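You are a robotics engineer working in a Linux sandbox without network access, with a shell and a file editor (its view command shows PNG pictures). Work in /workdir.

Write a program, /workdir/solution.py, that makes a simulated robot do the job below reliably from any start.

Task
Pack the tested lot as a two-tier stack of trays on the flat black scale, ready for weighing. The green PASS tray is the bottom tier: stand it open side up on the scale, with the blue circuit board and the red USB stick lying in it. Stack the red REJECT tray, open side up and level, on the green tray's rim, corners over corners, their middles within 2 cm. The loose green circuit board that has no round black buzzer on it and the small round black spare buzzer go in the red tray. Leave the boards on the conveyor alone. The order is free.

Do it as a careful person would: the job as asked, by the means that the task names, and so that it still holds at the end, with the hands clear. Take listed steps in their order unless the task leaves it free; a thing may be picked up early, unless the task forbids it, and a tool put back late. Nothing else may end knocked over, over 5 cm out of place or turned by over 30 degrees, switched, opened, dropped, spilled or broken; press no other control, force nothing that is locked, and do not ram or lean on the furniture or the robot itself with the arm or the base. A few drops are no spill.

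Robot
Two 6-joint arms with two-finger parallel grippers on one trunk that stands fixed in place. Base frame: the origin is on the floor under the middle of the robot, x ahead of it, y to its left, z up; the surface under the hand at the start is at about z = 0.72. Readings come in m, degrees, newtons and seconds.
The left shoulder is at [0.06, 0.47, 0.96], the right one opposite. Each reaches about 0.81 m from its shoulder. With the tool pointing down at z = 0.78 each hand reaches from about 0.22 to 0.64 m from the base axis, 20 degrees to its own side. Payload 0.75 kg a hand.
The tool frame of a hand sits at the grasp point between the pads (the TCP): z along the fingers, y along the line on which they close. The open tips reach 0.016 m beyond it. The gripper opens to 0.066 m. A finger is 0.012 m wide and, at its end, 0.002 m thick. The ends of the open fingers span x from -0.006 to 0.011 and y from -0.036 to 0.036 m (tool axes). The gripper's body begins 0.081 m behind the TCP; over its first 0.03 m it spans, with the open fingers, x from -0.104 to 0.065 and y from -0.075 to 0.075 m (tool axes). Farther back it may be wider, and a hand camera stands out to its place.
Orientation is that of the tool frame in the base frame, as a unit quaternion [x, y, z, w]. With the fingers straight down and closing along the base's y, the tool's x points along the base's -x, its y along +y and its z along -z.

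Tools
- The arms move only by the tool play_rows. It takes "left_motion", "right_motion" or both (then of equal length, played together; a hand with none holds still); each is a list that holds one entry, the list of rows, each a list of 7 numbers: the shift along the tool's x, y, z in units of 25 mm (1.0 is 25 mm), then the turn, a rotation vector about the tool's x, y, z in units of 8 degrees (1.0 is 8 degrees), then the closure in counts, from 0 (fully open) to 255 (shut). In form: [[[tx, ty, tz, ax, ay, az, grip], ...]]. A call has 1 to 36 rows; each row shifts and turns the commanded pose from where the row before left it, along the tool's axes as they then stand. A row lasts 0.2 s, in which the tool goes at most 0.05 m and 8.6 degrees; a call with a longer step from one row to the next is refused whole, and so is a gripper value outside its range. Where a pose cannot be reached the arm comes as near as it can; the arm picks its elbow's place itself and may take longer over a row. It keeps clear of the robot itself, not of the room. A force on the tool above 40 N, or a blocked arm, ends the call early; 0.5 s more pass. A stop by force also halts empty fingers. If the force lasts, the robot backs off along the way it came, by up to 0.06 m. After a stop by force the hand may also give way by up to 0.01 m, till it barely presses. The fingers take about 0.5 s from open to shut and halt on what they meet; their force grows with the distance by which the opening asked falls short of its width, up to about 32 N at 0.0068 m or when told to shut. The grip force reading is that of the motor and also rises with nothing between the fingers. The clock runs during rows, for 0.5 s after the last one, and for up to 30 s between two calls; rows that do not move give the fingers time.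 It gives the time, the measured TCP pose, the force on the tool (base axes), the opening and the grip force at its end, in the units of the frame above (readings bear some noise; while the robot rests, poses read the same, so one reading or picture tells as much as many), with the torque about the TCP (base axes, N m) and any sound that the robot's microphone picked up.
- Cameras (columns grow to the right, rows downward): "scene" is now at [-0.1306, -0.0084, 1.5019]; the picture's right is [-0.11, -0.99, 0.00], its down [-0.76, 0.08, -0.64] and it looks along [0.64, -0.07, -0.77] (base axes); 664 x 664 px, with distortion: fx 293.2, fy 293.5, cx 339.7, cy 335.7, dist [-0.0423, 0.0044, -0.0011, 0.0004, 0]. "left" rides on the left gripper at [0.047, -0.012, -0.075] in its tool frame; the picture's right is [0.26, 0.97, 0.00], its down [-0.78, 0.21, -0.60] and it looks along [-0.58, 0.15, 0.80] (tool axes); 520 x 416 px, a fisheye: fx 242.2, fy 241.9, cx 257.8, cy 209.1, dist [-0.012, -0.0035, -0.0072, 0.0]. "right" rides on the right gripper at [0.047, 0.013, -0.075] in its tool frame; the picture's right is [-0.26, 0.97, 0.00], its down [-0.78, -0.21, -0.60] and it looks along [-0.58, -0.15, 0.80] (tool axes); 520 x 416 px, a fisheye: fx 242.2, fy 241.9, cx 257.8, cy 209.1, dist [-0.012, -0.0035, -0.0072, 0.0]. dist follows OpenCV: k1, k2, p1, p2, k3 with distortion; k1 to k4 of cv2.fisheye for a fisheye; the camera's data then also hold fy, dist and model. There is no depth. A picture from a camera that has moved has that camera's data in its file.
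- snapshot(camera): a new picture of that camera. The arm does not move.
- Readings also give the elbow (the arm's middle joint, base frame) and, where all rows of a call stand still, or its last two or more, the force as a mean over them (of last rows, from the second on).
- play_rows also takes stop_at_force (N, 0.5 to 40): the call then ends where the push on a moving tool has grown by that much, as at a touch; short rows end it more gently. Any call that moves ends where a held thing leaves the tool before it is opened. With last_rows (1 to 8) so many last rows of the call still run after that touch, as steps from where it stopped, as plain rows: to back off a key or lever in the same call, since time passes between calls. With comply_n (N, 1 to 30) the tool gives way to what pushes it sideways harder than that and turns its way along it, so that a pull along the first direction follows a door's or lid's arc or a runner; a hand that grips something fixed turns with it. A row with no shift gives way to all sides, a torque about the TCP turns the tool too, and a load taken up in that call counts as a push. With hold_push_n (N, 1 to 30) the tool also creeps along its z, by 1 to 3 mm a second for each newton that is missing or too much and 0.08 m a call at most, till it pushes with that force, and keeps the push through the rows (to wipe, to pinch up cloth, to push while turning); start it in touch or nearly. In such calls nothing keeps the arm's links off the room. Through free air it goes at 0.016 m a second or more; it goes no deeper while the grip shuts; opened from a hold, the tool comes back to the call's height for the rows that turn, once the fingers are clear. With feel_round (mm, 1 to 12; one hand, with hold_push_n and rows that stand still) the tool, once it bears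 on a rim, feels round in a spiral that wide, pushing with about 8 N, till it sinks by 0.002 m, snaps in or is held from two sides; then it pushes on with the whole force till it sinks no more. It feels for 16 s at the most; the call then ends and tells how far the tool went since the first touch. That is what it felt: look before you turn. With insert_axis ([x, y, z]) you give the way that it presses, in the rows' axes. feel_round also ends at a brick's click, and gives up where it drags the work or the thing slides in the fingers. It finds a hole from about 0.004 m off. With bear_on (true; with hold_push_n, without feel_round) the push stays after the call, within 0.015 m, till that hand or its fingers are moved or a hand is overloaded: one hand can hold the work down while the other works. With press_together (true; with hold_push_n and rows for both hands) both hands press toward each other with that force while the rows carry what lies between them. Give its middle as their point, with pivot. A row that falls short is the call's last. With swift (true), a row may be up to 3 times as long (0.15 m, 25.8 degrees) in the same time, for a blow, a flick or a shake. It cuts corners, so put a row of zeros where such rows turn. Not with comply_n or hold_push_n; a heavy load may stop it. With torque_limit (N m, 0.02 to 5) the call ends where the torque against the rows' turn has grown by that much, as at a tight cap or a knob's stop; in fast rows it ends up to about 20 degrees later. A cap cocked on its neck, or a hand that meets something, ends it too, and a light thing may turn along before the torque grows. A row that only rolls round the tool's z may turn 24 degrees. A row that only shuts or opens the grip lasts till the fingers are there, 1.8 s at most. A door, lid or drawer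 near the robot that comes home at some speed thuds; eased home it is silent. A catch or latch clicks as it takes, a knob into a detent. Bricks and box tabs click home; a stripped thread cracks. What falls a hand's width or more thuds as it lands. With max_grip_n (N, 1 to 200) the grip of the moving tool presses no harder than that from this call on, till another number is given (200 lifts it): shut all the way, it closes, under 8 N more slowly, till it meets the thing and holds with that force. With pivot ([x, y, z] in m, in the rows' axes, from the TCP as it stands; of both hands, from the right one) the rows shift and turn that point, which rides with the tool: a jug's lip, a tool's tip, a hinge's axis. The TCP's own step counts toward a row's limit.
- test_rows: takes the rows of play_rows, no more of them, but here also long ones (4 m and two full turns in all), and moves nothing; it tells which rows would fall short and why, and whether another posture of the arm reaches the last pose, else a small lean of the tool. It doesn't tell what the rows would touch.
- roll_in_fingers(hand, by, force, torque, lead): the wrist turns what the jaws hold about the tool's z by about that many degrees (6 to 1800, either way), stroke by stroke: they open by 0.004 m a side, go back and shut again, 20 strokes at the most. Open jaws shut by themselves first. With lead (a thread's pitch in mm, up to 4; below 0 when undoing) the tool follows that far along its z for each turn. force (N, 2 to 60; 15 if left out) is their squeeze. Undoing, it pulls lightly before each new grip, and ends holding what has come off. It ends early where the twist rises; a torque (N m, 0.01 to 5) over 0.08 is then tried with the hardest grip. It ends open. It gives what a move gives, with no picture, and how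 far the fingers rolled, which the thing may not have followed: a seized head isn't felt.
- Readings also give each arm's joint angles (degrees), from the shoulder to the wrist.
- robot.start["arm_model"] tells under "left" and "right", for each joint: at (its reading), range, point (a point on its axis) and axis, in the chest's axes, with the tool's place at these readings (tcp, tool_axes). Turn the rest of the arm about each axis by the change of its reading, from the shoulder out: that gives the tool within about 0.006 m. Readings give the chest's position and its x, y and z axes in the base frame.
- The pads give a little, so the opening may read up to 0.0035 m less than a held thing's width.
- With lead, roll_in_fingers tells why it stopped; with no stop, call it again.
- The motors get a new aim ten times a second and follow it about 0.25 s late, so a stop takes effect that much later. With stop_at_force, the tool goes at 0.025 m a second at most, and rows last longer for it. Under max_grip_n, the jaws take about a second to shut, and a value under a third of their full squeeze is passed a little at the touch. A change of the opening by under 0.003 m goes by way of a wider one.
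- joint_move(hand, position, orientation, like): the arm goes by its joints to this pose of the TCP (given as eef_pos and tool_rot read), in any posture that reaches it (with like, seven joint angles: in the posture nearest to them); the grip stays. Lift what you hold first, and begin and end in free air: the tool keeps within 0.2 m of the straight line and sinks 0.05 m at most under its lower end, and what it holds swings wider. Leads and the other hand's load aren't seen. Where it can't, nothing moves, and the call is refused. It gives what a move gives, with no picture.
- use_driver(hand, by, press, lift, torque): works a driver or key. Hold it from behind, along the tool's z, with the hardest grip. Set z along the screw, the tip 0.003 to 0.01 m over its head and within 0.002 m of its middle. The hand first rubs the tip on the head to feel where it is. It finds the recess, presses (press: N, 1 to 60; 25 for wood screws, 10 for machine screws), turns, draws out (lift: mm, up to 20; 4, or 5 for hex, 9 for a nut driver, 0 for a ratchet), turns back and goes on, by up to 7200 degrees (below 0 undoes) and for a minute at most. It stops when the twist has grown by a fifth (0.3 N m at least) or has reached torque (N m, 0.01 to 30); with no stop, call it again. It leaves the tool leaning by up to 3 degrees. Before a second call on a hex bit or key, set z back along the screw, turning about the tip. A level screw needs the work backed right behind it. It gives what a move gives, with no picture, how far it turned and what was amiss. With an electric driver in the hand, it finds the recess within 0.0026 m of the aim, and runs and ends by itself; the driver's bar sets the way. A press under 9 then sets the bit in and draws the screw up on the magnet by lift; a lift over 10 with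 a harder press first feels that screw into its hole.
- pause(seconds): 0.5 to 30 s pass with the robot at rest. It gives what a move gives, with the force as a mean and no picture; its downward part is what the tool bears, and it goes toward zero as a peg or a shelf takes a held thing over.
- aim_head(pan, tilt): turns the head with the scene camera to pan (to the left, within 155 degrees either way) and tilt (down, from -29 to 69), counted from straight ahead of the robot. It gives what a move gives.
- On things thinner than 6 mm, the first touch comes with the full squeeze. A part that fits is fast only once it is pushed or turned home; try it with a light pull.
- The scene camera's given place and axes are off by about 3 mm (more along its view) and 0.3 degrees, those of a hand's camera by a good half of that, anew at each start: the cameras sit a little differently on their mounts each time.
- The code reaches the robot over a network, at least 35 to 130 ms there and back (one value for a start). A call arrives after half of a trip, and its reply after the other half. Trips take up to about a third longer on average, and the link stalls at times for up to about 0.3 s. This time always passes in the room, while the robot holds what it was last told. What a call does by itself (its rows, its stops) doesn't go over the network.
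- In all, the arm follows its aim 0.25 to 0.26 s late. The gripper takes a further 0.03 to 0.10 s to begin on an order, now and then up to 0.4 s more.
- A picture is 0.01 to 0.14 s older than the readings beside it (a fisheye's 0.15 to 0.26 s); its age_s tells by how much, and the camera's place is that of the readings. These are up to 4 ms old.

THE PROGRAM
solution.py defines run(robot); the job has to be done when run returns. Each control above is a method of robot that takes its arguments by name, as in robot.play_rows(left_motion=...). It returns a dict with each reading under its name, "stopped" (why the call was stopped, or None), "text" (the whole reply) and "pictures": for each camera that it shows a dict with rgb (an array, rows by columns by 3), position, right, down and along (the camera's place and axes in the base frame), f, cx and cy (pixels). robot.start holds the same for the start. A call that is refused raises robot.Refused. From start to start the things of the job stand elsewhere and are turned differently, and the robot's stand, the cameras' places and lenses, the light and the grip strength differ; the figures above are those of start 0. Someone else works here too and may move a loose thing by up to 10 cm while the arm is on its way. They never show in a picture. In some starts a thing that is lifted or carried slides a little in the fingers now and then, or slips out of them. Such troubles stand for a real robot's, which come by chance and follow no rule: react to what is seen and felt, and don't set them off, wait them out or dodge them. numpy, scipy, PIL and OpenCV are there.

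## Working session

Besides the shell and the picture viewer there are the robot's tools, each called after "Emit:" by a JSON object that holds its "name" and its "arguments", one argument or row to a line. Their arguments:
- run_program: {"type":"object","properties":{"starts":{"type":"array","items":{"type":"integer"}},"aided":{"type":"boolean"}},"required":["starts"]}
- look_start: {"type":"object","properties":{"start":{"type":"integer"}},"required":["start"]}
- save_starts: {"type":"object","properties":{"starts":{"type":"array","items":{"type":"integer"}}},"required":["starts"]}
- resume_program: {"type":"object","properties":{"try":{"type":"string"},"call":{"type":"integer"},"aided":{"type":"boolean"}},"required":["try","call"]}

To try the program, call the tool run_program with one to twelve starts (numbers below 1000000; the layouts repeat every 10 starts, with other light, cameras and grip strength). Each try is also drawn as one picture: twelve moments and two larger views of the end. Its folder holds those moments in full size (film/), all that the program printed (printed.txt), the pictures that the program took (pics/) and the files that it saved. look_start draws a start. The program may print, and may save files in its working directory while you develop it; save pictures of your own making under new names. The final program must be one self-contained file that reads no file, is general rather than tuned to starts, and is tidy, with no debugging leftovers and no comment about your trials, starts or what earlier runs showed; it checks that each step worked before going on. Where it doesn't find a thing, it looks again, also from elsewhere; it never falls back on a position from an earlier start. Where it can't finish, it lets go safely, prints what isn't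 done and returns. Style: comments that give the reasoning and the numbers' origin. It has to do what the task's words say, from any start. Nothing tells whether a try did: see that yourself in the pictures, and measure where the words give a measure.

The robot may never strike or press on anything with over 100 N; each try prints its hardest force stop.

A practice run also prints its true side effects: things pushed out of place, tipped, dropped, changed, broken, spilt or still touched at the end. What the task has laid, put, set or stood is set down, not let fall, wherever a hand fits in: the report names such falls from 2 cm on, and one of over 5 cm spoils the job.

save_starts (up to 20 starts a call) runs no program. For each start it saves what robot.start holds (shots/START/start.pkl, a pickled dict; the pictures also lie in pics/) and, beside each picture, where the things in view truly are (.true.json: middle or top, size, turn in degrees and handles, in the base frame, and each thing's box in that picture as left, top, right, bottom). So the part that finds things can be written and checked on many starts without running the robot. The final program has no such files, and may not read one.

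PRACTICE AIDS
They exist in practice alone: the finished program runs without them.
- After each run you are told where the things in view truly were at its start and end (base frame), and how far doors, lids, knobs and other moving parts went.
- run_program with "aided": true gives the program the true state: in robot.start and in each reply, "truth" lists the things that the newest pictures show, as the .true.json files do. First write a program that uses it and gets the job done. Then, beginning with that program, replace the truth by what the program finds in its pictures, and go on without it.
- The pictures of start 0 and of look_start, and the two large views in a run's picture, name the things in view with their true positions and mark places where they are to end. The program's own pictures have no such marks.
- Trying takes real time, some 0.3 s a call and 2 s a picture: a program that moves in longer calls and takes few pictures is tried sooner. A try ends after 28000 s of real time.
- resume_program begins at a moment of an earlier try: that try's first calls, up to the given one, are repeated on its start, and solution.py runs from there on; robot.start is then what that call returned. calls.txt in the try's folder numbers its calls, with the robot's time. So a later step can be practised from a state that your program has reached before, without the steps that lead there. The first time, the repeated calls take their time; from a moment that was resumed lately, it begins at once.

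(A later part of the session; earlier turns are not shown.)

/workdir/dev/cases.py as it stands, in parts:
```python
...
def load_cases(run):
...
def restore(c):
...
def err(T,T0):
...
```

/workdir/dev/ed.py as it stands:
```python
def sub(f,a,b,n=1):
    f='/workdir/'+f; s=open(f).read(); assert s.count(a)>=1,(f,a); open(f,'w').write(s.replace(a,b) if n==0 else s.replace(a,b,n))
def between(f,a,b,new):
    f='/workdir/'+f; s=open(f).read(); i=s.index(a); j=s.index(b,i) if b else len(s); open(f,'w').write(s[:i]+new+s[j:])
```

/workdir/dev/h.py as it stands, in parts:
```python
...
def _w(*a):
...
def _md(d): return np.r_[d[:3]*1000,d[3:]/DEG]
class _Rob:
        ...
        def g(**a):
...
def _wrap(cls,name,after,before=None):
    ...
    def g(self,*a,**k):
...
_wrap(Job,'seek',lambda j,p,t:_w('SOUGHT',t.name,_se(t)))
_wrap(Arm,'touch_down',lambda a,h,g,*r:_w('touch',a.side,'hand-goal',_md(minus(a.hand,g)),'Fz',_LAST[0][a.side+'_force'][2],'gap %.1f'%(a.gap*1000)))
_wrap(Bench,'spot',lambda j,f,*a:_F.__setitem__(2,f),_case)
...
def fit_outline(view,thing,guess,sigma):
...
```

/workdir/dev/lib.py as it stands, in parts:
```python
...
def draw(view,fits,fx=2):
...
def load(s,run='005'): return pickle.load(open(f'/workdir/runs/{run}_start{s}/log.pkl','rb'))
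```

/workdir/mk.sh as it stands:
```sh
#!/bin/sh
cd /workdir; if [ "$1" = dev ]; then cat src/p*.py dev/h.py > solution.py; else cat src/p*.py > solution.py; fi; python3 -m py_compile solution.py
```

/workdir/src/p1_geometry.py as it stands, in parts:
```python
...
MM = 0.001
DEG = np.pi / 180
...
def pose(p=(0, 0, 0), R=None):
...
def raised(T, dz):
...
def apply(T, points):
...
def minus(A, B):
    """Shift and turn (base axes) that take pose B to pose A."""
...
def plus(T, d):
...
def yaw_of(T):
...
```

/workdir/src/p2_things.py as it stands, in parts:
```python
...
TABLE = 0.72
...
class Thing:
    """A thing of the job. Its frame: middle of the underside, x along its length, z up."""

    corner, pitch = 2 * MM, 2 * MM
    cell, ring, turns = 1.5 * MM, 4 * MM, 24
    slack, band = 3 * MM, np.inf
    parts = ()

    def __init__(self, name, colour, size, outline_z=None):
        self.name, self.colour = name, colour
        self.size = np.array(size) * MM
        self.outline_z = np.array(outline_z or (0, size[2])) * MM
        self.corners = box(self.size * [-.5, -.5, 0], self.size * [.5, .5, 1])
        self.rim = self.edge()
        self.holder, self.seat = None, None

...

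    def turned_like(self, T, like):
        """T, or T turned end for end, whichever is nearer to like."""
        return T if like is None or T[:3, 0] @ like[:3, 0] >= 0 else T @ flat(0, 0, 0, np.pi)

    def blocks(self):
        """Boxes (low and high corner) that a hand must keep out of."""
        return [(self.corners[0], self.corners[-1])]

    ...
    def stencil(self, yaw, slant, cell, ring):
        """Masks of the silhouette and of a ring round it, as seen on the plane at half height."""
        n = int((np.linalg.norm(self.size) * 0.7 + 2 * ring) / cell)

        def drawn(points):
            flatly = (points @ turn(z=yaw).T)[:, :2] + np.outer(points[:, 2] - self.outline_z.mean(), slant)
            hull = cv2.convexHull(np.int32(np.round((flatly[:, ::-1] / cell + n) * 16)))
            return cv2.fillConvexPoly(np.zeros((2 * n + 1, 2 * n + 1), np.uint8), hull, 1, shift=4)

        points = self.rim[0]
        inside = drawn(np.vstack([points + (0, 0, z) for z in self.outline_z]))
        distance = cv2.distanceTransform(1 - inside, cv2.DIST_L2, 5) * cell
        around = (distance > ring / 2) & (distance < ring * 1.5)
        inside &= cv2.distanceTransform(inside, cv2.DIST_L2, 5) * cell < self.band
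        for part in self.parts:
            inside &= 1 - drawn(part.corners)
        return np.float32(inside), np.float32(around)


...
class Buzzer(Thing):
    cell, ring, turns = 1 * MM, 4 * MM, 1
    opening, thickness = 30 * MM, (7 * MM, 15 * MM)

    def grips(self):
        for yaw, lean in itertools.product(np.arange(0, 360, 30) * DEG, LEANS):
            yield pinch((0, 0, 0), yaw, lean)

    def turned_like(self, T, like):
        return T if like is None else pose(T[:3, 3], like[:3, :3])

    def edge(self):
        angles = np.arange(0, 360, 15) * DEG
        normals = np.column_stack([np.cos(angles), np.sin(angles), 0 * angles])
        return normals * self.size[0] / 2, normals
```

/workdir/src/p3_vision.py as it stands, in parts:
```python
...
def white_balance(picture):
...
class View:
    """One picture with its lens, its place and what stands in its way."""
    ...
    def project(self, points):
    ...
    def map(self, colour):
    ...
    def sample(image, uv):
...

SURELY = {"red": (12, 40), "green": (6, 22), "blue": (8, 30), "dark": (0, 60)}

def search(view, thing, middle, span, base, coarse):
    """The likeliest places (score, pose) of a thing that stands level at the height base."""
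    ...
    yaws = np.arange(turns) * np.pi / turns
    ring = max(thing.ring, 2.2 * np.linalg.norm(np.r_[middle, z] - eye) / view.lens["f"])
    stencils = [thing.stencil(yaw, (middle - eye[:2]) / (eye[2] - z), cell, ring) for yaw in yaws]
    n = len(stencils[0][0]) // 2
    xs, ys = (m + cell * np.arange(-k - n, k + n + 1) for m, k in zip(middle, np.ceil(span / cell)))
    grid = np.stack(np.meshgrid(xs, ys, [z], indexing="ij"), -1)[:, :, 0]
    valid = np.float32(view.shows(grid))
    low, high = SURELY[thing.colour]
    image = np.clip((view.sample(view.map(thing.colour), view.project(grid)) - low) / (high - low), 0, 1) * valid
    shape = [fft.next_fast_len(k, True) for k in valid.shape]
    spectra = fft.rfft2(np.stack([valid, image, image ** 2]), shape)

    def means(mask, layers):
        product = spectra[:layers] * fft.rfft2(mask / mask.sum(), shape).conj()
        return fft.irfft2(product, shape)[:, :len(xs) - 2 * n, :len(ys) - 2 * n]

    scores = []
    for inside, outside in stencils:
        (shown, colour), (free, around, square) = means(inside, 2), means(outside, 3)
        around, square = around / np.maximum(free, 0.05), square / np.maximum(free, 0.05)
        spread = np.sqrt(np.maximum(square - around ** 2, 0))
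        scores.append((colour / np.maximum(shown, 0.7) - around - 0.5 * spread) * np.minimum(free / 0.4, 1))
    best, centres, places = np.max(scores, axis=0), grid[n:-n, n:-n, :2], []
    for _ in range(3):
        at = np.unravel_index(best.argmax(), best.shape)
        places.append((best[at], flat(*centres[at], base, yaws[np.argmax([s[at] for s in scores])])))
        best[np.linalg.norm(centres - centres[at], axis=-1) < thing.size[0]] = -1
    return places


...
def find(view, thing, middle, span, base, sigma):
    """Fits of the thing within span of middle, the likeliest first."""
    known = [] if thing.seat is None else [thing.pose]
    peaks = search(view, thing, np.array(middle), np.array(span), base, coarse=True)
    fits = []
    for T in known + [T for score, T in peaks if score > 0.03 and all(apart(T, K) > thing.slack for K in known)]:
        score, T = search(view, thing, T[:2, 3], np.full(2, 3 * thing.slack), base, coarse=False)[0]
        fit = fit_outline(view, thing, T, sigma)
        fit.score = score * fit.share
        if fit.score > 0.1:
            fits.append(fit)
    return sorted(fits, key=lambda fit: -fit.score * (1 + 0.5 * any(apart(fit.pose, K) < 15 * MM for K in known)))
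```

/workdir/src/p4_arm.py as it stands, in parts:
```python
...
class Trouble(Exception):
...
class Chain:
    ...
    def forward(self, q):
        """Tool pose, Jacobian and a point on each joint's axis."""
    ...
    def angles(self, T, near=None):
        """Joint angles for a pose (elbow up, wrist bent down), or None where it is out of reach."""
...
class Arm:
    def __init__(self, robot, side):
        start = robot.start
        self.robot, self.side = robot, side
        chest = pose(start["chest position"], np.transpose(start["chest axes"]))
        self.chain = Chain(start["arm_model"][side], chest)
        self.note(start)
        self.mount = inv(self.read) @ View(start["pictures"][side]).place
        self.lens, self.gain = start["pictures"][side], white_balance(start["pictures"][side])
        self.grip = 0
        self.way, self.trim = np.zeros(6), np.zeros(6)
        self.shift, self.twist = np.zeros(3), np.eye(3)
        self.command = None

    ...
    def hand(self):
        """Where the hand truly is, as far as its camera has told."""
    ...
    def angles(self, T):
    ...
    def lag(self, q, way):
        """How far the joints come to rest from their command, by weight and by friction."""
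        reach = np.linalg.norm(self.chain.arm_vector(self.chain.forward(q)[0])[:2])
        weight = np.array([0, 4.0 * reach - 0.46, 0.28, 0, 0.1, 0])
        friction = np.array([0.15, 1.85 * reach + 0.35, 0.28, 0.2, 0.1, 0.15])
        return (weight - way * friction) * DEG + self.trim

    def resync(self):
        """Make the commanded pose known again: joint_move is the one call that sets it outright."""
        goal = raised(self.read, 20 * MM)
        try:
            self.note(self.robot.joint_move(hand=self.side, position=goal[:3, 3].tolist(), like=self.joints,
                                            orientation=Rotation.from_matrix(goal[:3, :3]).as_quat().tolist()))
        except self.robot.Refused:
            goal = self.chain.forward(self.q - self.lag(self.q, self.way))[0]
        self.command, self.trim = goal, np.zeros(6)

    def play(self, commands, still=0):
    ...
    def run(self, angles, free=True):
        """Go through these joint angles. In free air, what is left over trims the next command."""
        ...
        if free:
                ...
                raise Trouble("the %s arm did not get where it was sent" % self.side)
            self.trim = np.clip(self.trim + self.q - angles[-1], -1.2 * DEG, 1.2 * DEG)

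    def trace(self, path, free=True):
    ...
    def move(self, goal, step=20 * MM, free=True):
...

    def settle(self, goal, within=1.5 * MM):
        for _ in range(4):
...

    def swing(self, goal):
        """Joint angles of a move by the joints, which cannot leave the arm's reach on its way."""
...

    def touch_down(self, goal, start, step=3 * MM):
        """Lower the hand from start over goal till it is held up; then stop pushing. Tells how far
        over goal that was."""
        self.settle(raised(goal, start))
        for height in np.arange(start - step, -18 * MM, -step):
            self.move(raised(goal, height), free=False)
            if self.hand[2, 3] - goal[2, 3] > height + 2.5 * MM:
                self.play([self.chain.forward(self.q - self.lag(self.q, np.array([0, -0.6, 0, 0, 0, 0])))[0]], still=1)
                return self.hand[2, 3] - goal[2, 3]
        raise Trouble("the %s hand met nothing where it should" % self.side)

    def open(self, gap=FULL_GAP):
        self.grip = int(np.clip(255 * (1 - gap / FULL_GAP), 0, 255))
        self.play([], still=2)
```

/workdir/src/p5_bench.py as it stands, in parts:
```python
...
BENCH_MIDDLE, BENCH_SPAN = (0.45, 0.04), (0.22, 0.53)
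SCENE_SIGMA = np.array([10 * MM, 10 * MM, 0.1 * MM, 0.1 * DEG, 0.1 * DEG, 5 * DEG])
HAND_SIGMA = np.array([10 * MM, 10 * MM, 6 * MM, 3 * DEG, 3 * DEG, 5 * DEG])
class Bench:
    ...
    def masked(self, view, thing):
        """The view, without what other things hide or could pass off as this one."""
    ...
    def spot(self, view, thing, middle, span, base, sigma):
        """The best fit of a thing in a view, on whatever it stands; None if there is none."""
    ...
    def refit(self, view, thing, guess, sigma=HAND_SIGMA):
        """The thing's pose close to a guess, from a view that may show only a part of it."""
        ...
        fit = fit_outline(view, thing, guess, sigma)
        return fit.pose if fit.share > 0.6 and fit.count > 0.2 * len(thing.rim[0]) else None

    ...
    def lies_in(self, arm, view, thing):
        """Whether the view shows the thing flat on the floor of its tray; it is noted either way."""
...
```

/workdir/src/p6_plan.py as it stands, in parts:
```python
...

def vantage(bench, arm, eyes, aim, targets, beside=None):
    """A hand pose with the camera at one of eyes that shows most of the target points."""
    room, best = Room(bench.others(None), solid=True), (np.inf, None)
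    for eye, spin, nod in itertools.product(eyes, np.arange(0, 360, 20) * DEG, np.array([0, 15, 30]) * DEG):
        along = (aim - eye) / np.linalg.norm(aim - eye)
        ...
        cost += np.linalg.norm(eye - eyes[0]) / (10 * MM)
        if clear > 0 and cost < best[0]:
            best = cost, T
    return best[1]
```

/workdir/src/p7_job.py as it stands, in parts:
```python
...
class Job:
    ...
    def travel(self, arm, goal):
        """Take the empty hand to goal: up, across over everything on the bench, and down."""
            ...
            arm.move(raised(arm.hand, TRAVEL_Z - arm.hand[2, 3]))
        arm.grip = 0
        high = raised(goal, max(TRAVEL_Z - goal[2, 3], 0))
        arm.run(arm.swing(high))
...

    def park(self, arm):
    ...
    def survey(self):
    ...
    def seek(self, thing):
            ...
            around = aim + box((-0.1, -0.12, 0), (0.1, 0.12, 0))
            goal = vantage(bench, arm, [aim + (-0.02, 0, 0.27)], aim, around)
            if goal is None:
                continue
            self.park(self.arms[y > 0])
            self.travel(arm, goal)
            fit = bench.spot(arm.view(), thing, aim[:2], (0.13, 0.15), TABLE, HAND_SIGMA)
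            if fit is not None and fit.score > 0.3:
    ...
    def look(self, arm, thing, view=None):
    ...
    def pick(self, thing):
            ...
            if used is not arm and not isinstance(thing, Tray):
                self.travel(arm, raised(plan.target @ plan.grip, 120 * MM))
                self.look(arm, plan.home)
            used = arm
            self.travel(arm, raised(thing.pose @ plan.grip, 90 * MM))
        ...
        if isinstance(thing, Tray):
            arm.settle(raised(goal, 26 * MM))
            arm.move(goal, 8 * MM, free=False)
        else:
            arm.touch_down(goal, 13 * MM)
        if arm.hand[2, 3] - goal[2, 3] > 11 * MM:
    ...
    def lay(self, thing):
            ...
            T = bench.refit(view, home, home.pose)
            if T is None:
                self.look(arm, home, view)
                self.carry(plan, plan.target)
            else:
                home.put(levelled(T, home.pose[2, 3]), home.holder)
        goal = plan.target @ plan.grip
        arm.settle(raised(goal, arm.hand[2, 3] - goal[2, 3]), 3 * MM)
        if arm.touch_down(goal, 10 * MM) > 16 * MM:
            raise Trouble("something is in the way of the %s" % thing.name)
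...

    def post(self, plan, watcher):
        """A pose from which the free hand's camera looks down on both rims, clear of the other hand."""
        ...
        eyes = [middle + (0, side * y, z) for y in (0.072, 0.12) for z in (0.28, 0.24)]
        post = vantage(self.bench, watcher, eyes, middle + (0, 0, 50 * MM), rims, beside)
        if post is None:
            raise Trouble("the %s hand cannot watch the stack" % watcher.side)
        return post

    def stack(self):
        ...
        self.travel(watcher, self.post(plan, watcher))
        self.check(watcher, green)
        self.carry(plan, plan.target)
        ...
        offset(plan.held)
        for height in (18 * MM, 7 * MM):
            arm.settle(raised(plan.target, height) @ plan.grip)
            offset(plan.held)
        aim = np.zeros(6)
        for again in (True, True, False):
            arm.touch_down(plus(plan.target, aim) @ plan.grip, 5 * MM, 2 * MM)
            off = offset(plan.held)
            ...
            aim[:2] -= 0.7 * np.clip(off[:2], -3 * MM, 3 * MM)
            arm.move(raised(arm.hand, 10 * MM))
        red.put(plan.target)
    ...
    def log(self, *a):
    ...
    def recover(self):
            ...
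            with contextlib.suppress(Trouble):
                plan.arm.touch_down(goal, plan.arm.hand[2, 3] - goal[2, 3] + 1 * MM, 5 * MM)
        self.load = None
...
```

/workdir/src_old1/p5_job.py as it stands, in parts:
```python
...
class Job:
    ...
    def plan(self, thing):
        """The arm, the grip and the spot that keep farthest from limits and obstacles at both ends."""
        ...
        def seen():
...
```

View /workdir/v/a.png

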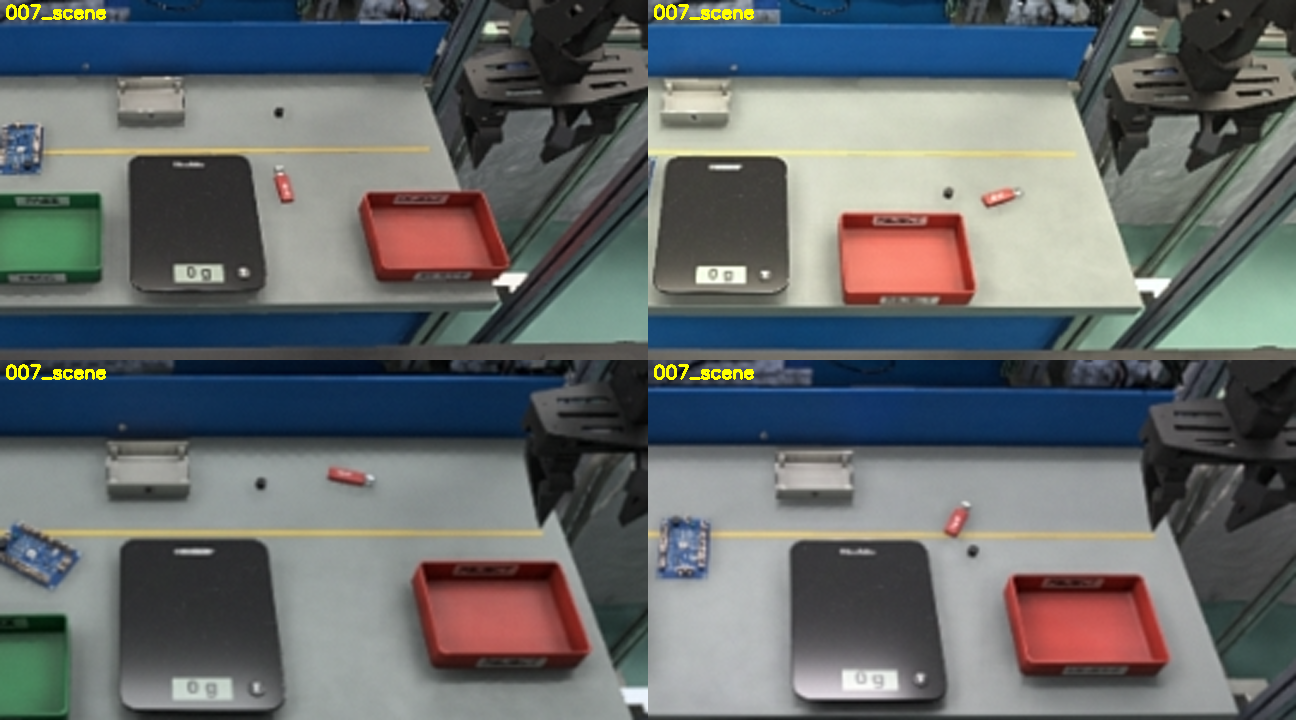

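```bash
cd /workdir/dev && cat > e1.py <<'E'
from cases import *
ims=[]
for s in (31,32,35,36,37,33):
    C=[c for c in load_cases('009_start%d'%s) if c['thing']=='buzzer' and c['kind']=='spot' and c['cam']=='scene'][0]
    b,v,t=restore(C); m=b.masked(v,t)
    P=search(m,t,np.array(BENCH_MIDDLE),np.array(BENCH_SPAN),TABLE,True); F=find(m,t,BENCH_MIDDLE,BENCH_SPAN,TABLE,SCENE_SIGMA)
    T0=C['truth']['buzzer']
    print(s,T0 if T0 is None else T0[:2,3]*1000,[('%.2f'%a,T[:2,3]*1000) for a,T in P],[('%.2f %.2f'%(f.score,f.share),f.pose[:2,3]*1000) for f in F])
    row=[]
    for a,T in P:
        u,w=np.int32(v.project(T[None,:3,3]+(0,0,.005))[0]); row.append(cv2.resize(v.lens['rgb'][w-12:w+13,u-12:u+13,::-1],(150,150),interpolation=cv2.INTER_NEAREST))
    ims.append(np.vstack(row))
cv2.imwrite('../v/a.png',np.hstack(ims))
E
python3 e1.py
```

```text
31 [ 465. -251.] [('0.19', array([272., 570.])), ('0.19', array([ 240., -434.])), ('0.19', array([ 628., -478.]))] [('0.23 0.83', array([ 239.1, -427.1])), ('0.20 0.71', array([272.8, 570.7])), ('0.17 0.75', array([ 629.2, -479. ]))]
32 [ 565. -170.] [('0.31', array([ 562., -170.])), ('0.27', array([344., 200.])), ('0.24', array([546., -34.]))] [('0.26 1.00', array([352. , 202.7])), ('0.20 0.62', array([ 558. , -168.3])), ('0.20 0.79', array([547.8, -33.9]))]
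35 [ 450. -240.] [('0.20', array([ 486., -476.])), ('0.20', array([ 650., -490.])), ('0.20', array([ 588., -476.]))] [('0.18 0.75', array([ 652.7, -492. ])), ('0.18 0.83', array([ 482.5, -476.5]))]
36 [ 526. -144.] [('0.45', array([ 528., -142.])), ('0.23', array([ 244., -434.])), ('0.23', array([ 624., -476.]))] [('0.33 0.71', array([ 531.1, -141.4])), ('0.22 0.79', array([ 624.9, -476.3])), ('0.20 0.67', array([ 240.8, -425.6]))]
37 [ 462. -260.] [('0.21', array([438., 276.])), ('0.17', array([282., 254.])), ('0.16', array([660., 200.]))] [('0.24 1.00', array([446. , 277.2])), ('0.16 0.92', array([660.4, 199.9]))]
33 [ 562. -117.] [('0.27', array([ 572., -116.])), ('0.19', array([370., 280.])), ('0.11', array([664., 196.]))] [('0.20 0.71', array([ 576. , -116.3])), ('0.12 0.92', array([665.4, 196.1]))]
```

View /workdir/v/a.png

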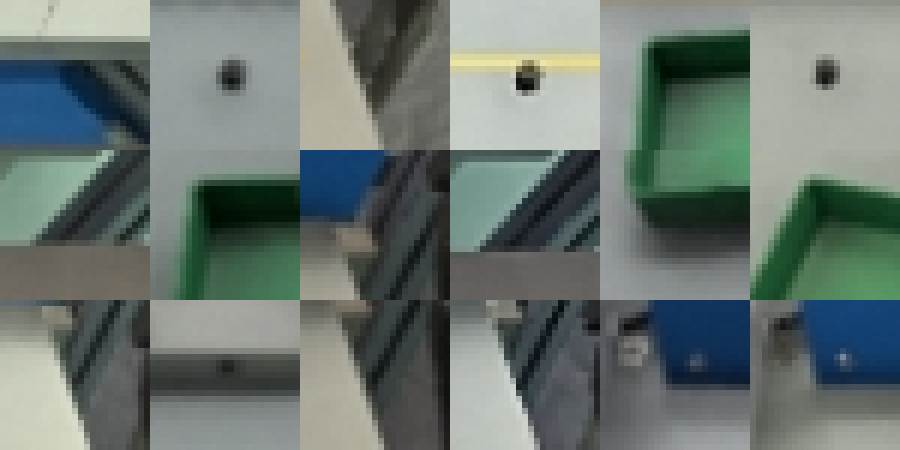

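```bash
cd /workdir && f(){ sed 's/  */ /g' runs/009_start$1/log.txt | sed 's/survey scale.*red tray/survey red/' | cut -c1-175; }; f 38 | grep -A4 "PLAN green board" | head -6; f 36 | grep -A38 "PLAN blue board" | grep -v "see left green\|^--" | head -36; cd dev; python3 - <<'E'
from cases import *
C=load_cases('009_start33'); c=[c for c in C if c['call']==9][0]
b,v,t=restore(c); m=b.masked(v,t); F=find(m,t,*c['args']); print([(f.score,f.share,err(f.pose,c['truth'][t.name])) for f in F])
print([(s,err(T,c['truth'][t.name])) for s,T in search(m,t,t.pose[:2,3],np.full(2,.03),TABLE,False)[:1]])
ims=[draw(v,F,1)]
c=[c for c in C if c['call']==15][0]; b,v,t=restore(c); f=fit_outline(v,t,b.refit(v,t,*c['args']),HAND_SIGMA); u,w=np.int32(v.project(f.pose[None,:3,3])[0])
ims.append(cv2.resize(draw(v,[f],6)[w*6-208:w*6+208,u*6-208:u*6+208],(416,416)))
C=load_cases('009_start36'); cs=[c for c in C if c['thing']=='blue board' and c['cam']=='left' and c['kind']=='spot']
c=cs[1]; b,v,t=restore(c); ims.append(draw(v,find(b.masked(v,t),t,*c['args'])[:1],1)); print(c['call'],c['tilt'])
cv2.imwrite('../v/a.png',np.hstack(ims))
E
```

```text
[173] PLAN green board left cost 5.9 lean 14 [-12.2 -24.2 22.4] spot [12.8 0. ]
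[173] TROUBLE the left arm cannot reach far enough
[174] refit red tray 1.00 108 [-1.1 -0. -0. -0. 0. 0.1] err [ 1.4 0.3 -0. -0.4 0. ]
[174] survey red*[2 0 0 0] green board[ 0 -3 0 -1]
[174] PLAN green board left cost 6.0 lean 14 [-12.2 -24.2 22.4] spot [12.8 0. ]
[174] TROUBLE the left arm cannot reach far enough
[119] PLAN blue board left cost 10.5 lean 28 [-16.6 -24.2 22.9] spot [23. 0.]
[125] see left blue board moved 19 0.48 0.69 [1. 1.1] err [16.9 -4.7 3.8 0.3 0. ]
[125] PLAN blue board left cost 7.3 lean 21 [-14.8 -24.2 22.8] spot [23. 0.]
[129] see left blue board moved 2 0.41 0.68 [1.3 1.1] err [15.7 -3.7 3.1 0.7 0. ]
[131] refit blue board 0.87 66 [-0.8 1.3 -0.2 -0.9 -0.5 -0.2] err [14.8 -2.5 2.9 0.5 1. ]
[142] touch left hand-goal [ 0.5 0.6 2.3 0.5 0.1 -0.4] Fz -3.0 gap 24.2
[143] picked blue board gap 4.4
[144] STOPPED stopped in row 18 (left hand): the held thing left the tool; the commanded pose is now the measured one
[144] TROUBLE stopped in row 18 (left hand): the held thing left the tool; the commanded pose is now the measured one
[148] survey red[ 6 -1 0 0] blue board[ 0 3 0 -2] green board[0 1 0 0]
[148] PLAN blue board left cost 3.8 lean 7 [ -5.6 -24.2 21.8] spot [23. 0.]
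[153] see left blue board moved 4 0.48 0.72 [1.4 1.2] err [ 4. 1.7 -1.3 -0.8 0. ]
[155] refit blue board 0.92 71 [ 0.8 -0.2 -0.3 -0.3 0.6 -0.2] err [ 4.8 1.5 -1.5 -1. 0.6]
[162] touch left hand-goal [ 2. -2.8 18. -0.5 -0.3 -0.1] Fz -6.6 gap 24.3
[162] TROUBLE the fingers came down on top of the blue board
[165] survey red[ 6 -1 0 0] blue board[ 0 4 0 -2] green board[ 0 1 0 -1]
[165] PLAN blue board left cost 3.9 lean 7 [ -5.6 -24.2 21.8] spot [23. 0.]
[170] see left blue board moved 12 0.48 0.71 [1.4 1.3] err [10.2 -2.7 -0.1 -0. 0. ]
[172] refit blue board 0.92 70 [ 0. 0.2 -0.2 -0.7 0.5 -0.1] err [10.3 -2.4 -0.4 -0.1 0.9]
[176] touch left hand-goal [ 5. -4.9 14.5 -1.1 -1.1 -0.2] Fz -7.2 gap 24.4
[176] TROUBLE the fingers came down on top of the blue board
[179] survey red[ 6 -1 0 0] blue board[ 0 4 0 -3] green board[0 1 0 0]
[179] PLAN blue board left cost 3.6 lean 7 [ -5.6 -24.2 21.8] spot [23. 0.]
[184] see left blue board moved 4 0.49 0.72 [1.4 1.2] err [ 4.2 1.9 -1.3 -0.9 0. ]
[186] refit blue board 0.91 70 [ 0.3 -0.4 -0.1 -0.2 0.6 -0.2] err [ 4.5 1.6 -1.3 -1. 0.7]
[196] touch left hand-goal [ 1. -1. 0. -0.3 -0.2 -0. ] Fz -7.4 gap 23.7
[197] picked blue board gap 4.5
[199] refit blue board 1.00 35 [ 6.6 0.2 -0.1 0.3 -0.2 0.5] err [ 5.6 2.5 -0.3 -0. 0.4]
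[199] refit green tray 1.00 24 [-1.3 0. -0.2 -0.2 -0.1 -0.5] err [ 5.9 1.4 -0.2 0.1 0.2]
[212] touch left hand-goal [-0.6 1.1 -1.9 0.4 0.5 0.2] Fz -4.4 gap 4.5
[216] see left blue board moved 1 0.59 0.80 [1.2 1.7] err [ 6.2 2.3 -0.1 -0.5 0. ]
[216] see left USB stick moved 0 0.96 1.00 [3. 2.9] err [-1.3 2.3 1.2 -0.2 0. ]
[216] LAID blue board green tray seat [22.9 1.1 3. -0.5 0. ] true [23. 1. 4. -1.] tilt 0
[218] survey red[ 6 -1 0 0] green board[ 0 1 0 -1]
[218] PLAN red tray right cost 0.3 lean -0 [-78.5 -1. 29. ] spot [0. 0.]
[221] see right red tray moved 0 0.77 1.00 [0.6 0.9] err [ 5.8 -0.5 0. 0.1 0. ] shift [ 6.1 -3.6 -2. ] [-2.2 1. -1.3]
[(np.float64(0.43587053172728596), np.float64(0.6911764705882353), array([-24.1, -30.7,  -1.3, -89.9,   2. ])), (np.float64(0.42786598205566406), np.float64(1.0), array([-4.8, -8.9,  0.8, -0.2,  2.4]))]
[(np.float32(0.42785257), array([ -3.5, -20.7,   0. ,  -5. ,   0. ]))]
129 {'scale': 0, 'green tray': 0, 'red tray': 0, 'blue board': 0, 'green board': 0, 'USB stick': 0, 'buzzer': 0}
```

View /workdir/v/a.png

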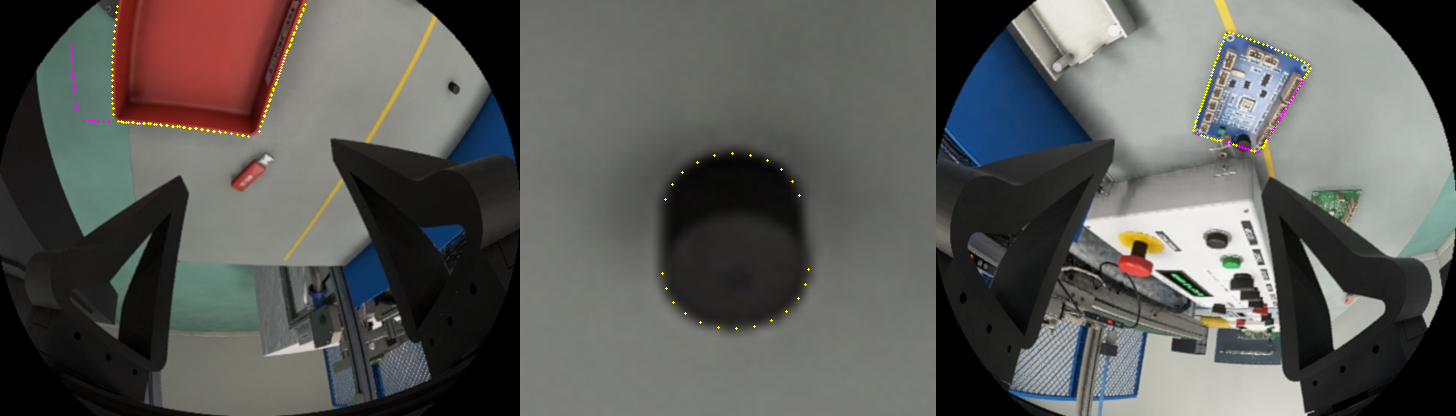

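```bash
cd /workdir/dev; python3 - <<'E'
from cases import *
C=load_cases('009_start36'); ims=[]
for k in (153,155,186):
    c=[c for c in C if c['call']==k and c['thing']=='blue board'][0]; ims.append(cv2.imread(c['file']))
    print({n:np.r_[T[:3,3]*1000,yaw_of(T)/DEG] for n,T in c['truth'].items() if n in('blue board','green tray','scale')}, c['place'][:3,3]*1000)
cv2.imwrite('../v/a.png',np.hstack(ims))
E
sed -n '156,163p;187,197p' /workdir/runs/009_start36/calls.txt | tr '\n' ';'
```

```text
{'scale': array([410.,  41., 720.,   0.]), 'green tray': array([421.,  41., 738.,  89.]), 'blue board': array([ 548.,  191.,  720., -122.])} [540.9 126.8 898.3]
{'scale': array([410.,  41., 720.,   0.]), 'green tray': array([421.,  41., 738.,  89.]), 'blue board': array([ 548.,  191.,  720., -122.])} [547.  124.2 841.7]
{'scale': array([410.,  41., 720.,   0.]), 'green tray': array([421.,  41., 738.,  89.]), 'blue board': array([ 548.,  191.,  720., -122.])} [546.7 124.6 845.1]
156 276.6 s play_rows;157 278.1 s play_rows;158 279.3 s play_rows;159 280.5 s play_rows;160 281.6 s play_rows;161 282.8 s play_rows;162 283.8 s play_rows;163 286.4 s play_rows;187 339.8 s play_rows;188 341.3 s play_rows;189 342.5 s play_rows;190 343.6 s play_rows;191 344.8 s play_rows;192 346.0 s play_rows;193 347.1 s play_rows;194 348.3 s play_rows;195 349.5 s play_rows;196 350.4 s play_rows;197 351.6 s play_rows;
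```

View /workdir/v/a.png

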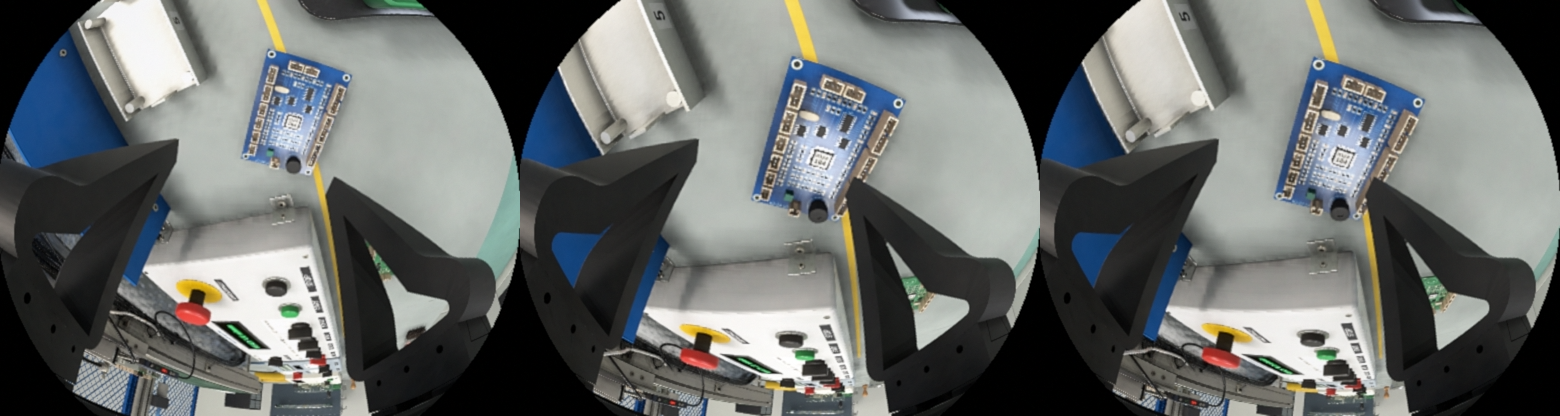

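```bash
cd /workdir/dev && python3 - <<'E'
from ed import *
# --- arm
sub('src/p4_arm.py','self.way, self.trim = np.zeros(6), np.zeros(6)','self.way, self.trim = np.ones(6), np.zeros((2, 6))')
sub('src/p4_arm.py','(weight - way * friction) * DEG + self.trim','(weight - way * friction) * DEG + ((1 + way) * self.trim[0] + (1 - way) * self.trim[1]) / 2')
sub('src/p4_arm.py','self.command, self.trim = goal, np.zeros(6)','self.command = goal')
sub('src/p4_arm.py','''            self.trim = np.clip(self.trim + self.q - angles[-1], -1.2 * DEG, 1.2 * DEG)
''','''            self.trim += np.outer([1, 1], self.q - angles[-1]) * np.where([self.way > 0, self.way < 0], 1, 0.3)
            self.trim = np.clip(self.trim, -1.2 * DEG, 1.2 * DEG)
''')
between('src/p4_arm.py','    def settle(self','    def swing(self','')
between('src/p4_arm.py','    def touch_down(self','    def open(self','''    def touch_down(self, goal, start, step=3 * MM):
        """Lower the hand to start over goal, and on in steps till it is held up; then stop pushing.
        Tells how far over goal that was."""
        self.move(raised(goal, start), 12 * MM)
        height, least = min(start, self.hand[2, 3] - goal[2, 3]), np.inf
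        while height > -18 * MM:
            height -= step
            self.move(raised(goal, height), free=False)
            over = self.hand[2, 3] - goal[2, 3]
            least = min(least, over - height)
            if over - height - least > np.clip(over / 2, 2.5 * MM, 8 * MM):
                self.play([self.chain.forward(self.q - self.lag(self.q, np.array([0, -0.6, 0, 0, 0, 0])))[0]], still=1)
                return over
        raise Trouble("the %s hand met nothing where it should" % self.side)

''')
# --- job
sub('src/p7_job.py','''            arm.settle(raised(goal, 26 * MM))
''','''            arm.move(raised(goal, 26 * MM))
''')
sub('src/p7_job.py','arm.touch_down(goal, 13 * MM)','arm.touch_down(goal, 14 * MM)')
sub('src/p7_job.py','''        arm.settle(raised(goal, arm.hand[2, 3] - goal[2, 3]), 3 * MM)
''','''        arm.move(raised(goal, arm.hand[2, 3] - goal[2, 3] - 5 * MM))
        arm.move(raised(goal, 24 * MM), 12 * MM)
''')
sub('src/p7_job.py','arm.touch_down(goal, 10 * MM) > 16','arm.touch_down(goal, 12 * MM) > 16')
sub('src/p7_job.py','''        for height in (18 * MM, 7 * MM):
            arm.settle(raised(plan.target, height) @ plan.grip)
''','''        for height in (17 * MM, 11 * MM):
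            arm.move(raised(plan.target, height) @ plan.grip, 12 * MM)
''')
sub('src/p7_job.py','arm.touch_down(plus(plan.target, aim) @ plan.grip, 5 * MM, 2 * MM)','arm.touch_down(plus(plan.target, aim) @ plan.grip, 6 * MM, 2 * MM)')
sub('src/p7_job.py','arm.move(raised(arm.hand, 10 * MM))','arm.move(raised(arm.hand, 16 * MM), 8 * MM)')
sub('src/p7_job.py','plan.arm.touch_down(goal, plan.arm.hand[2, 3] - goal[2, 3] + 1 * MM, 5 * MM)','plan.arm.touch_down(goal, max(plan.arm.hand[2, 3] - goal[2, 3] - 10 * MM, 0), 4 * MM)')
sub('src/p7_job.py','''                self.travel(arm, raised(plan.target @ plan.grip, 120 * MM))
                self.look(arm, plan.home)
''','''                self.check(plan)
''')
sub('src/p7_job.py','''            if T is None:
                self.look(arm, home, view)
''','''            if T is None:
                arm.move(raised(arm.hand, 60 * MM))
                self.look(arm, home)
''')
between('src/p7_job.py','''            arm.grip = 0
            arm.move(raised(goal, 120''','    def post(','''            self.check(plan, thing)

    def check(self, plan, *more):
        """Look into the plan's tray from above, with the hand turned much as it is for the plan."""
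        tray, middle = plan.home, apply(plan.home.pose, (0, 0, 20 * MM))
        near = plan.arm.chain.shoulder - middle
        near *= (1, 1, 0) / np.linalg.norm(near[:2])
        eyes = [middle + near * shift + (0, 0, 0.2) for shift in (0, 0.03, 0.06)]
        rim = apply(raised(tray.pose, tray.size[2]), tray.rim[0])
        self.travel(plan.arm, vantage(self.bench, plan.arm, eyes, middle, rim, like=plan.target @ plan.grip))
        self.contents(plan.arm, tray, *more)

    def contents(self, arm, tray, *more):
        """See that the tray stands where it should, with all that it should hold so far."""
        view = arm.view()
        self.look(arm, tray, view)
        for thing in self.bench.things[3:]:
            if (thing in more or thing.holder is tray) and not self.bench.lies_in(arm, view, thing):
                raise Trouble("the %s does not lie in the %s" % (thing.name, tray.name))

''')
sub('src/p7_job.py','self.check(watcher, green)','self.contents(watcher, green)')
sub('src/p7_job.py','''        post = vantage(self.bench, watcher, eyes, middle + (0, 0, 50 * MM), rims, beside)
        if post is None:
            raise Trouble("the %s hand cannot watch the stack" % watcher.side)
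        return post
''','''        return vantage(self.bench, watcher, eyes, middle + (0, 0, 50 * MM), rims, beside=beside)
''')
sub('src/p7_job.py','''            goal = vantage(bench, arm, [aim + (-0.02, 0, 0.27)], aim, around)
            if goal is None:
                continue
            self.park(self.arms[y > 0])
            self.travel(arm, goal)
''','''            self.park(self.arms[y > 0])
            self.travel(arm, vantage(bench, arm, [aim + (-back, 0, 0.27) for back in (0.02, 0.08, 0.14)], aim, around))
''')
sub('src/p6_plan.py','targets, beside=None):','targets, like=None, beside=None):')
sub('src/p6_plan.py','np.array([0, 15, 30]) * DEG','np.array([10, 20, 30]) * DEG')
sub('src/p6_plan.py','''        if clear > 0 and cost''','''        if like is not None:
            cost += np.linalg.norm(minus(T, like)[3:]) / (30 * DEG)
        if clear > 0 and cost''')
sub('src/p6_plan.py','''    return best[1]
''','''    if best[1] is None:
        raise Trouble("the %s hand cannot get a view" % arm.side)
    return best[1]
''')
sub('src/p5_bench.py','fit.count > 0.2 * len(thing.rim[0])','fit.count >= min(0.2 * len(thing.rim[0]), 12)')
# --- vision
sub('src/p3_vision.py','fit.score = score * fit.share','fit.score = score * thing.trust(fit.share)')
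sub('src/p3_vision.py','< 15 * MM for K in known)))','< 25 * MM for K in known)))')
sub('src/p3_vision.py','around - 0.5 * spread) * np.minimum(free / 0.4, 1))','around - thing.fussy * spread) * np.minimum(free / thing.bare, 1))')
sub('src/p3_vision.py','''    image = np.clip((view.sample(view.map(thing.colour), view.project(grid)) - low) / (high - low), 0, 1) * valid
''','''    image = np.clip((view.sample(view.map(thing.colour), view.project(grid)) - low) / (high - low), 0, 1) * valid
''')
sub('src/p2_things.py','''    slack, band = 3 * MM, np.inf
''','''    slack, band = 3 * MM, np.inf
    fussy, bare = 0.5, 0.4
''')
sub('src/p2_things.py','''    def blocks(self):
        """Boxes''','''    def trust(self, share):
        return share ** 1.5

    def blocks(self):
        """Boxes''')
sub('src/p2_things.py','''    def turned_like(self, T, like):
        return T if like is None else''','''    def trust(self, share):
        return 0.5 + 0.5 * share

    def turned_like(self, T, like):
        return T if like is None else''')
sub('dev/h.py',"_wrap(Arm,'touch_down',lambda a,h,g,*r:_w('touch',a.side,'hand-goal',_md(minus(a.hand,g)),'Fz',_LAST[0][a.side+'_force'][2],'gap %.1f'%(a.gap*1000)))",
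"_MV=[]\n_wrap(Arm,'move',lambda a,r,g,*x:_MV.append((a.hand[2,3]-g[2,3])*1000))\n_wrap(Arm,'touch_down',lambda a,h,g,*r:_w('touch',a.side,'hand-goal',_md(minus(a.hand,g)),'deficits',np.array(_MV)),lambda *a:_MV.clear())")
E
cat > e2.py <<'E'
from cases import *
import itertools as it
BZ={0:(612,-239),1:(465,-251),2:(565,-170),3:(562,-117),4:(550,-109),5:(450,-240),6:(526,-144),7:(462,-260),8:(537,-135),9:(401,-111)}
S=[]
for d in sorted(glob.glob('/workdir/runs/00[89]_*')):
    s=int(d.split('start')[1]); c=[c for c in load_cases(os.path.basename(d)) if c['thing']=='buzzer' and c['kind']=='spot' and c['cam']=='scene'][0]
    b,v,t=restore(c); S.append((s,b.masked(v,t),t))
for s in range(20,30):
    LOG,_=load(s); l=[l for l in LOG[1:] if l['tag']=='t55'][0]; b=Bench(); v=View(l['pic'],white_balance(LOG[0]['pictures']['scene'])); b.survey(v); t=b.buzzer; t.seat=None; S.append((s,b.masked(v,t),t))
def trial(lowhigh,fussy,bare,chroma,size):
    SURELY['dark']=lowhigh; out=[]
    for s,m,t in S:
        t=Buzzer('buzzer','dark',size); t.fussy,t.bare=fussy,bare
        mx=m.rgb.max(-1); m.maps['dark']=50*np.log(170/(mx+chroma*(mx-m.rgb.min(-1))+10))
        P=search(m,t,np.array(BENCH_MIDDLE),np.array(BENCH_SPAN),TABLE,True)
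        ok=[np.linalg.norm(T[:2,3]*1000-BZ[s%10])<22 for a,T in P]
        out.append((max([a for (a,T),o in zip(P,ok) if o]+[0]),max(a for (a,T),o in zip(P,ok) if not o)))
    out=np.array(out); return 'true min %.2f med %.2f | false max %.2f | margin min %.2f'%(out[:,0].min(),np.median(out[:,0]),out[:,1].max(),(out[:,0]-out[:,1]).min())
from multiprocessing import Pool
A=list(it.product([(0,60),(-20,70)],[1,2],[0.9],[0,0.5],[(12.6,12.6,10),(10,10,8)]))
with Pool(4) as p:
    for a,r in zip(A,p.starmap(trial,A)): print(a,r)
E
nproc; OMP_NUM_THREADS=1 python3 e2.py
```

```text
2
((0, 60), 1, 0.9, 0, (12.6, 12.6, 10)) true min 0.08 med 0.29 | false max 0.18 | margin min -0.04
((0, 60), 1, 0.9, 0, (10, 10, 8)) true min 0.13 med 0.42 | false max 0.17 | margin min -0.00
((0, 60), 1, 0.9, 0.5, (12.6, 12.6, 10)) true min 0.08 med 0.26 | false max 0.18 | margin min -0.02
((0, 60), 1, 0.9, 0.5, (10, 10, 8)) true min 0.12 med 0.39 | false max 0.19 | margin min -0.01
((0, 60), 2, 0.9, 0, (12.6, 12.6, 10)) true min 0.08 med 0.29 | false max 0.13 | margin min 0.03
((0, 60), 2, 0.9, 0, (10, 10, 8)) true min 0.13 med 0.41 | false max 0.14 | margin min 0.09
((0, 60), 2, 0.9, 0.5, (12.6, 12.6, 10)) true min 0.08 med 0.26 | false max 0.10 | margin min 0.02
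((0, 60), 2, 0.9, 0.5, (10, 10, 8)) true min 0.12 med 0.39 | false max 0.13 | margin min 0.07
((-20, 70), 1, 0.9, 0, (12.6, 12.6, 10)) true min 0.20 med 0.33 | false max 0.15 | margin min 0.10
((-20, 70), 1, 0.9, 0, (10, 10, 8)) true min 0.28 med 0.42 | false max 0.19 | margin min 0.13
((-20, 70), 1, 0.9, 0.5, (12.6, 12.6, 10)) true min 0.19 med 0.32 | false max 0.16 | margin min 0.08
((-20, 70), 1, 0.9, 0.5, (10, 10, 8)) true min 0.26 med 0.41 | false max 0.18 | margin min 0.12
((-20, 70), 2, 0.9, 0, (12.6, 12.6, 10)) true min 0.20 med 0.32 | false max 0.15 | margin min 0.16
((-20, 70), 2, 0.9, 0, (10, 10, 8)) true min 0.28 med 0.39 | false max 0.17 | margin min 0.23
((-20, 70), 2, 0.9, 0.5, (12.6, 12.6, 10)) true min 0.19 med 0.31 | false max 0.14 | margin min 0.15
((-20, 70), 2, 0.9, 0.5, (10, 10, 8)) true min 0.26 med 0.39 | false max 0.16 | margin min 0.22
```

```bash
cd /workdir/dev && python3 - <<'E'
from ed import *
sub('src/p3_vision.py','"dark": (0, 60)','"dark": (-20, 70)')
sub('src/p2_things.py','''        inside &= cv2.distanceTransform(inside, cv2.DIST_L2, 5) * cell < self.band
''','''        depth = (cv2.distanceTransform(inside, cv2.DIST_L2, 5) - 0.5) * cell
        inside &= (depth > ring / 6) & (depth < self.band)
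''')
sub('src/p2_things.py','''    cell, ring, turns = 1 * MM, 4 * MM, 1
''','''    cell, ring, turns = 1 * MM, 4 * MM, 1
    fussy, bare = 2.0, 0.8
''')
E
cat > reg.py <<'E'
# regression over recorded spot cases: reg.py <run globs>
from cases import *
from multiprocessing import Pool
def one(c):
    b,v,t=restore(c); b.misses=[]; a=list(c['args']); a[3]=SCENE_SIGMA if c['cam']=='scene' else HAND_SIGMA
    f=b.spot(v,t,*a); T0=c['truth'][t.name]
    return (c['run'],c['call'],c['cam'],t.name,None if f is None else (f.score,f.share),None if f is None else err(f.pose,T0),T0 is not None)
if __name__=='__main__':
    C=[]; seen=set()
    for g in sys.argv[1:]:
        for d in sorted(glob.glob('/workdir/runs/'+g+'*')):
            if not os.path.exists(d+'/cases.pkl'): continue
            for c in load_cases(os.path.basename(d)):
                if c['kind']!='spot': continue
                T0=c['truth'][c['thing']]; key=(d,c['thing'],None if T0 is None else tuple(T0[:3,3].round(2)),tuple(x[0] for x in c['state'] if x[0]==c['thing']))
                if c['cam']=='scene' and key in seen: continue
                if c['cam']=='scene': seen.add(key)
                C.append(c)
    with Pool(2) as p: Rr=p.map(one,C,4)
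    st={}
    for r in Rr:
        if not r[6]: continue
        if r[4] is None or np.linalg.norm(r[5][:3])>28 or (abs(r[5][3])>9 and r[3]!='buzzer'): print('BAD',*r[:4],r[4] and np.round(r[4],2).tolist(),r[5])
        else: st.setdefault((r[2]=='scene',r[3]),[]).append(r[4])
    for k in sorted(st):
        a=np.array(st[k]); print('scene' if k[0] else 'hand',k[1],len(a),'score min %.2f med %.2f share min %.2f med %.2f'%(a[:,0].min(),np.median(a[:,0]),a[:,1].min(),np.median(a[:,1])))
E
time OMP_NUM_THREADS=1 python3 reg.py 008 009
```

```text
BAD 009_start30 27 right red tray None None
BAD 009_start30 67 right red tray None None
BAD 009_start30 106 right red tray None None
BAD 009_start30 143 right red tray None None
BAD 009_start30 183 right red tray None None
BAD 009_start31 13 right buzzer None None
BAD 009_start33 9 right red tray [0.37, 0.69] [-24.1 -30.7  -1.3 -89.9   2. ]
BAD 009_start33 72 right red tray None None
BAD 009_start33 93 scene buzzer None None
BAD 009_start35 13 right buzzer None None
BAD 009_start35 23 right buzzer None None
BAD 009_start36 18 right buzzer None None
BAD 009_start39 98 scene scale None None
hand USB stick 20 score min 0.74 med 0.94 share min 0.85 med 1.00
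hand blue board 20 score min 0.29 med 0.41 share min 0.63 med 0.72
hand buzzer 25 score min 0.14 med 0.30 share min 0.75 med 1.00
hand green board 10 score min 0.29 med 0.56 share min 0.64 med 0.85
hand green tray 33 score min 0.47 med 0.72 share min 0.96 med 1.00
hand red tray 35 score min 0.43 med 0.75 share min 0.98 med 1.00
scene USB stick 10 score min 0.68 med 0.89 share min 1.00 med 1.00
scene blue board 11 score min 0.47 med 0.57 share min 0.67 med 0.74
scene buzzer 12 score min 0.26 med 0.40 share min 0.62 med 0.83
scene green board 10 score min 0.24 med 0.59 share min 0.57 med 0.79
scene green tray 25 score min 0.43 med 0.65 share min 0.80 med 0.88
scene red tray 17 score min 0.33 med 0.54 share min 0.56 med 0.75
scene scale 14 score min 0.13 med 0.25 share min 0.79 med 0.98
real	0m33.868s
user	1m5.371s
sys	0m1.221s
```

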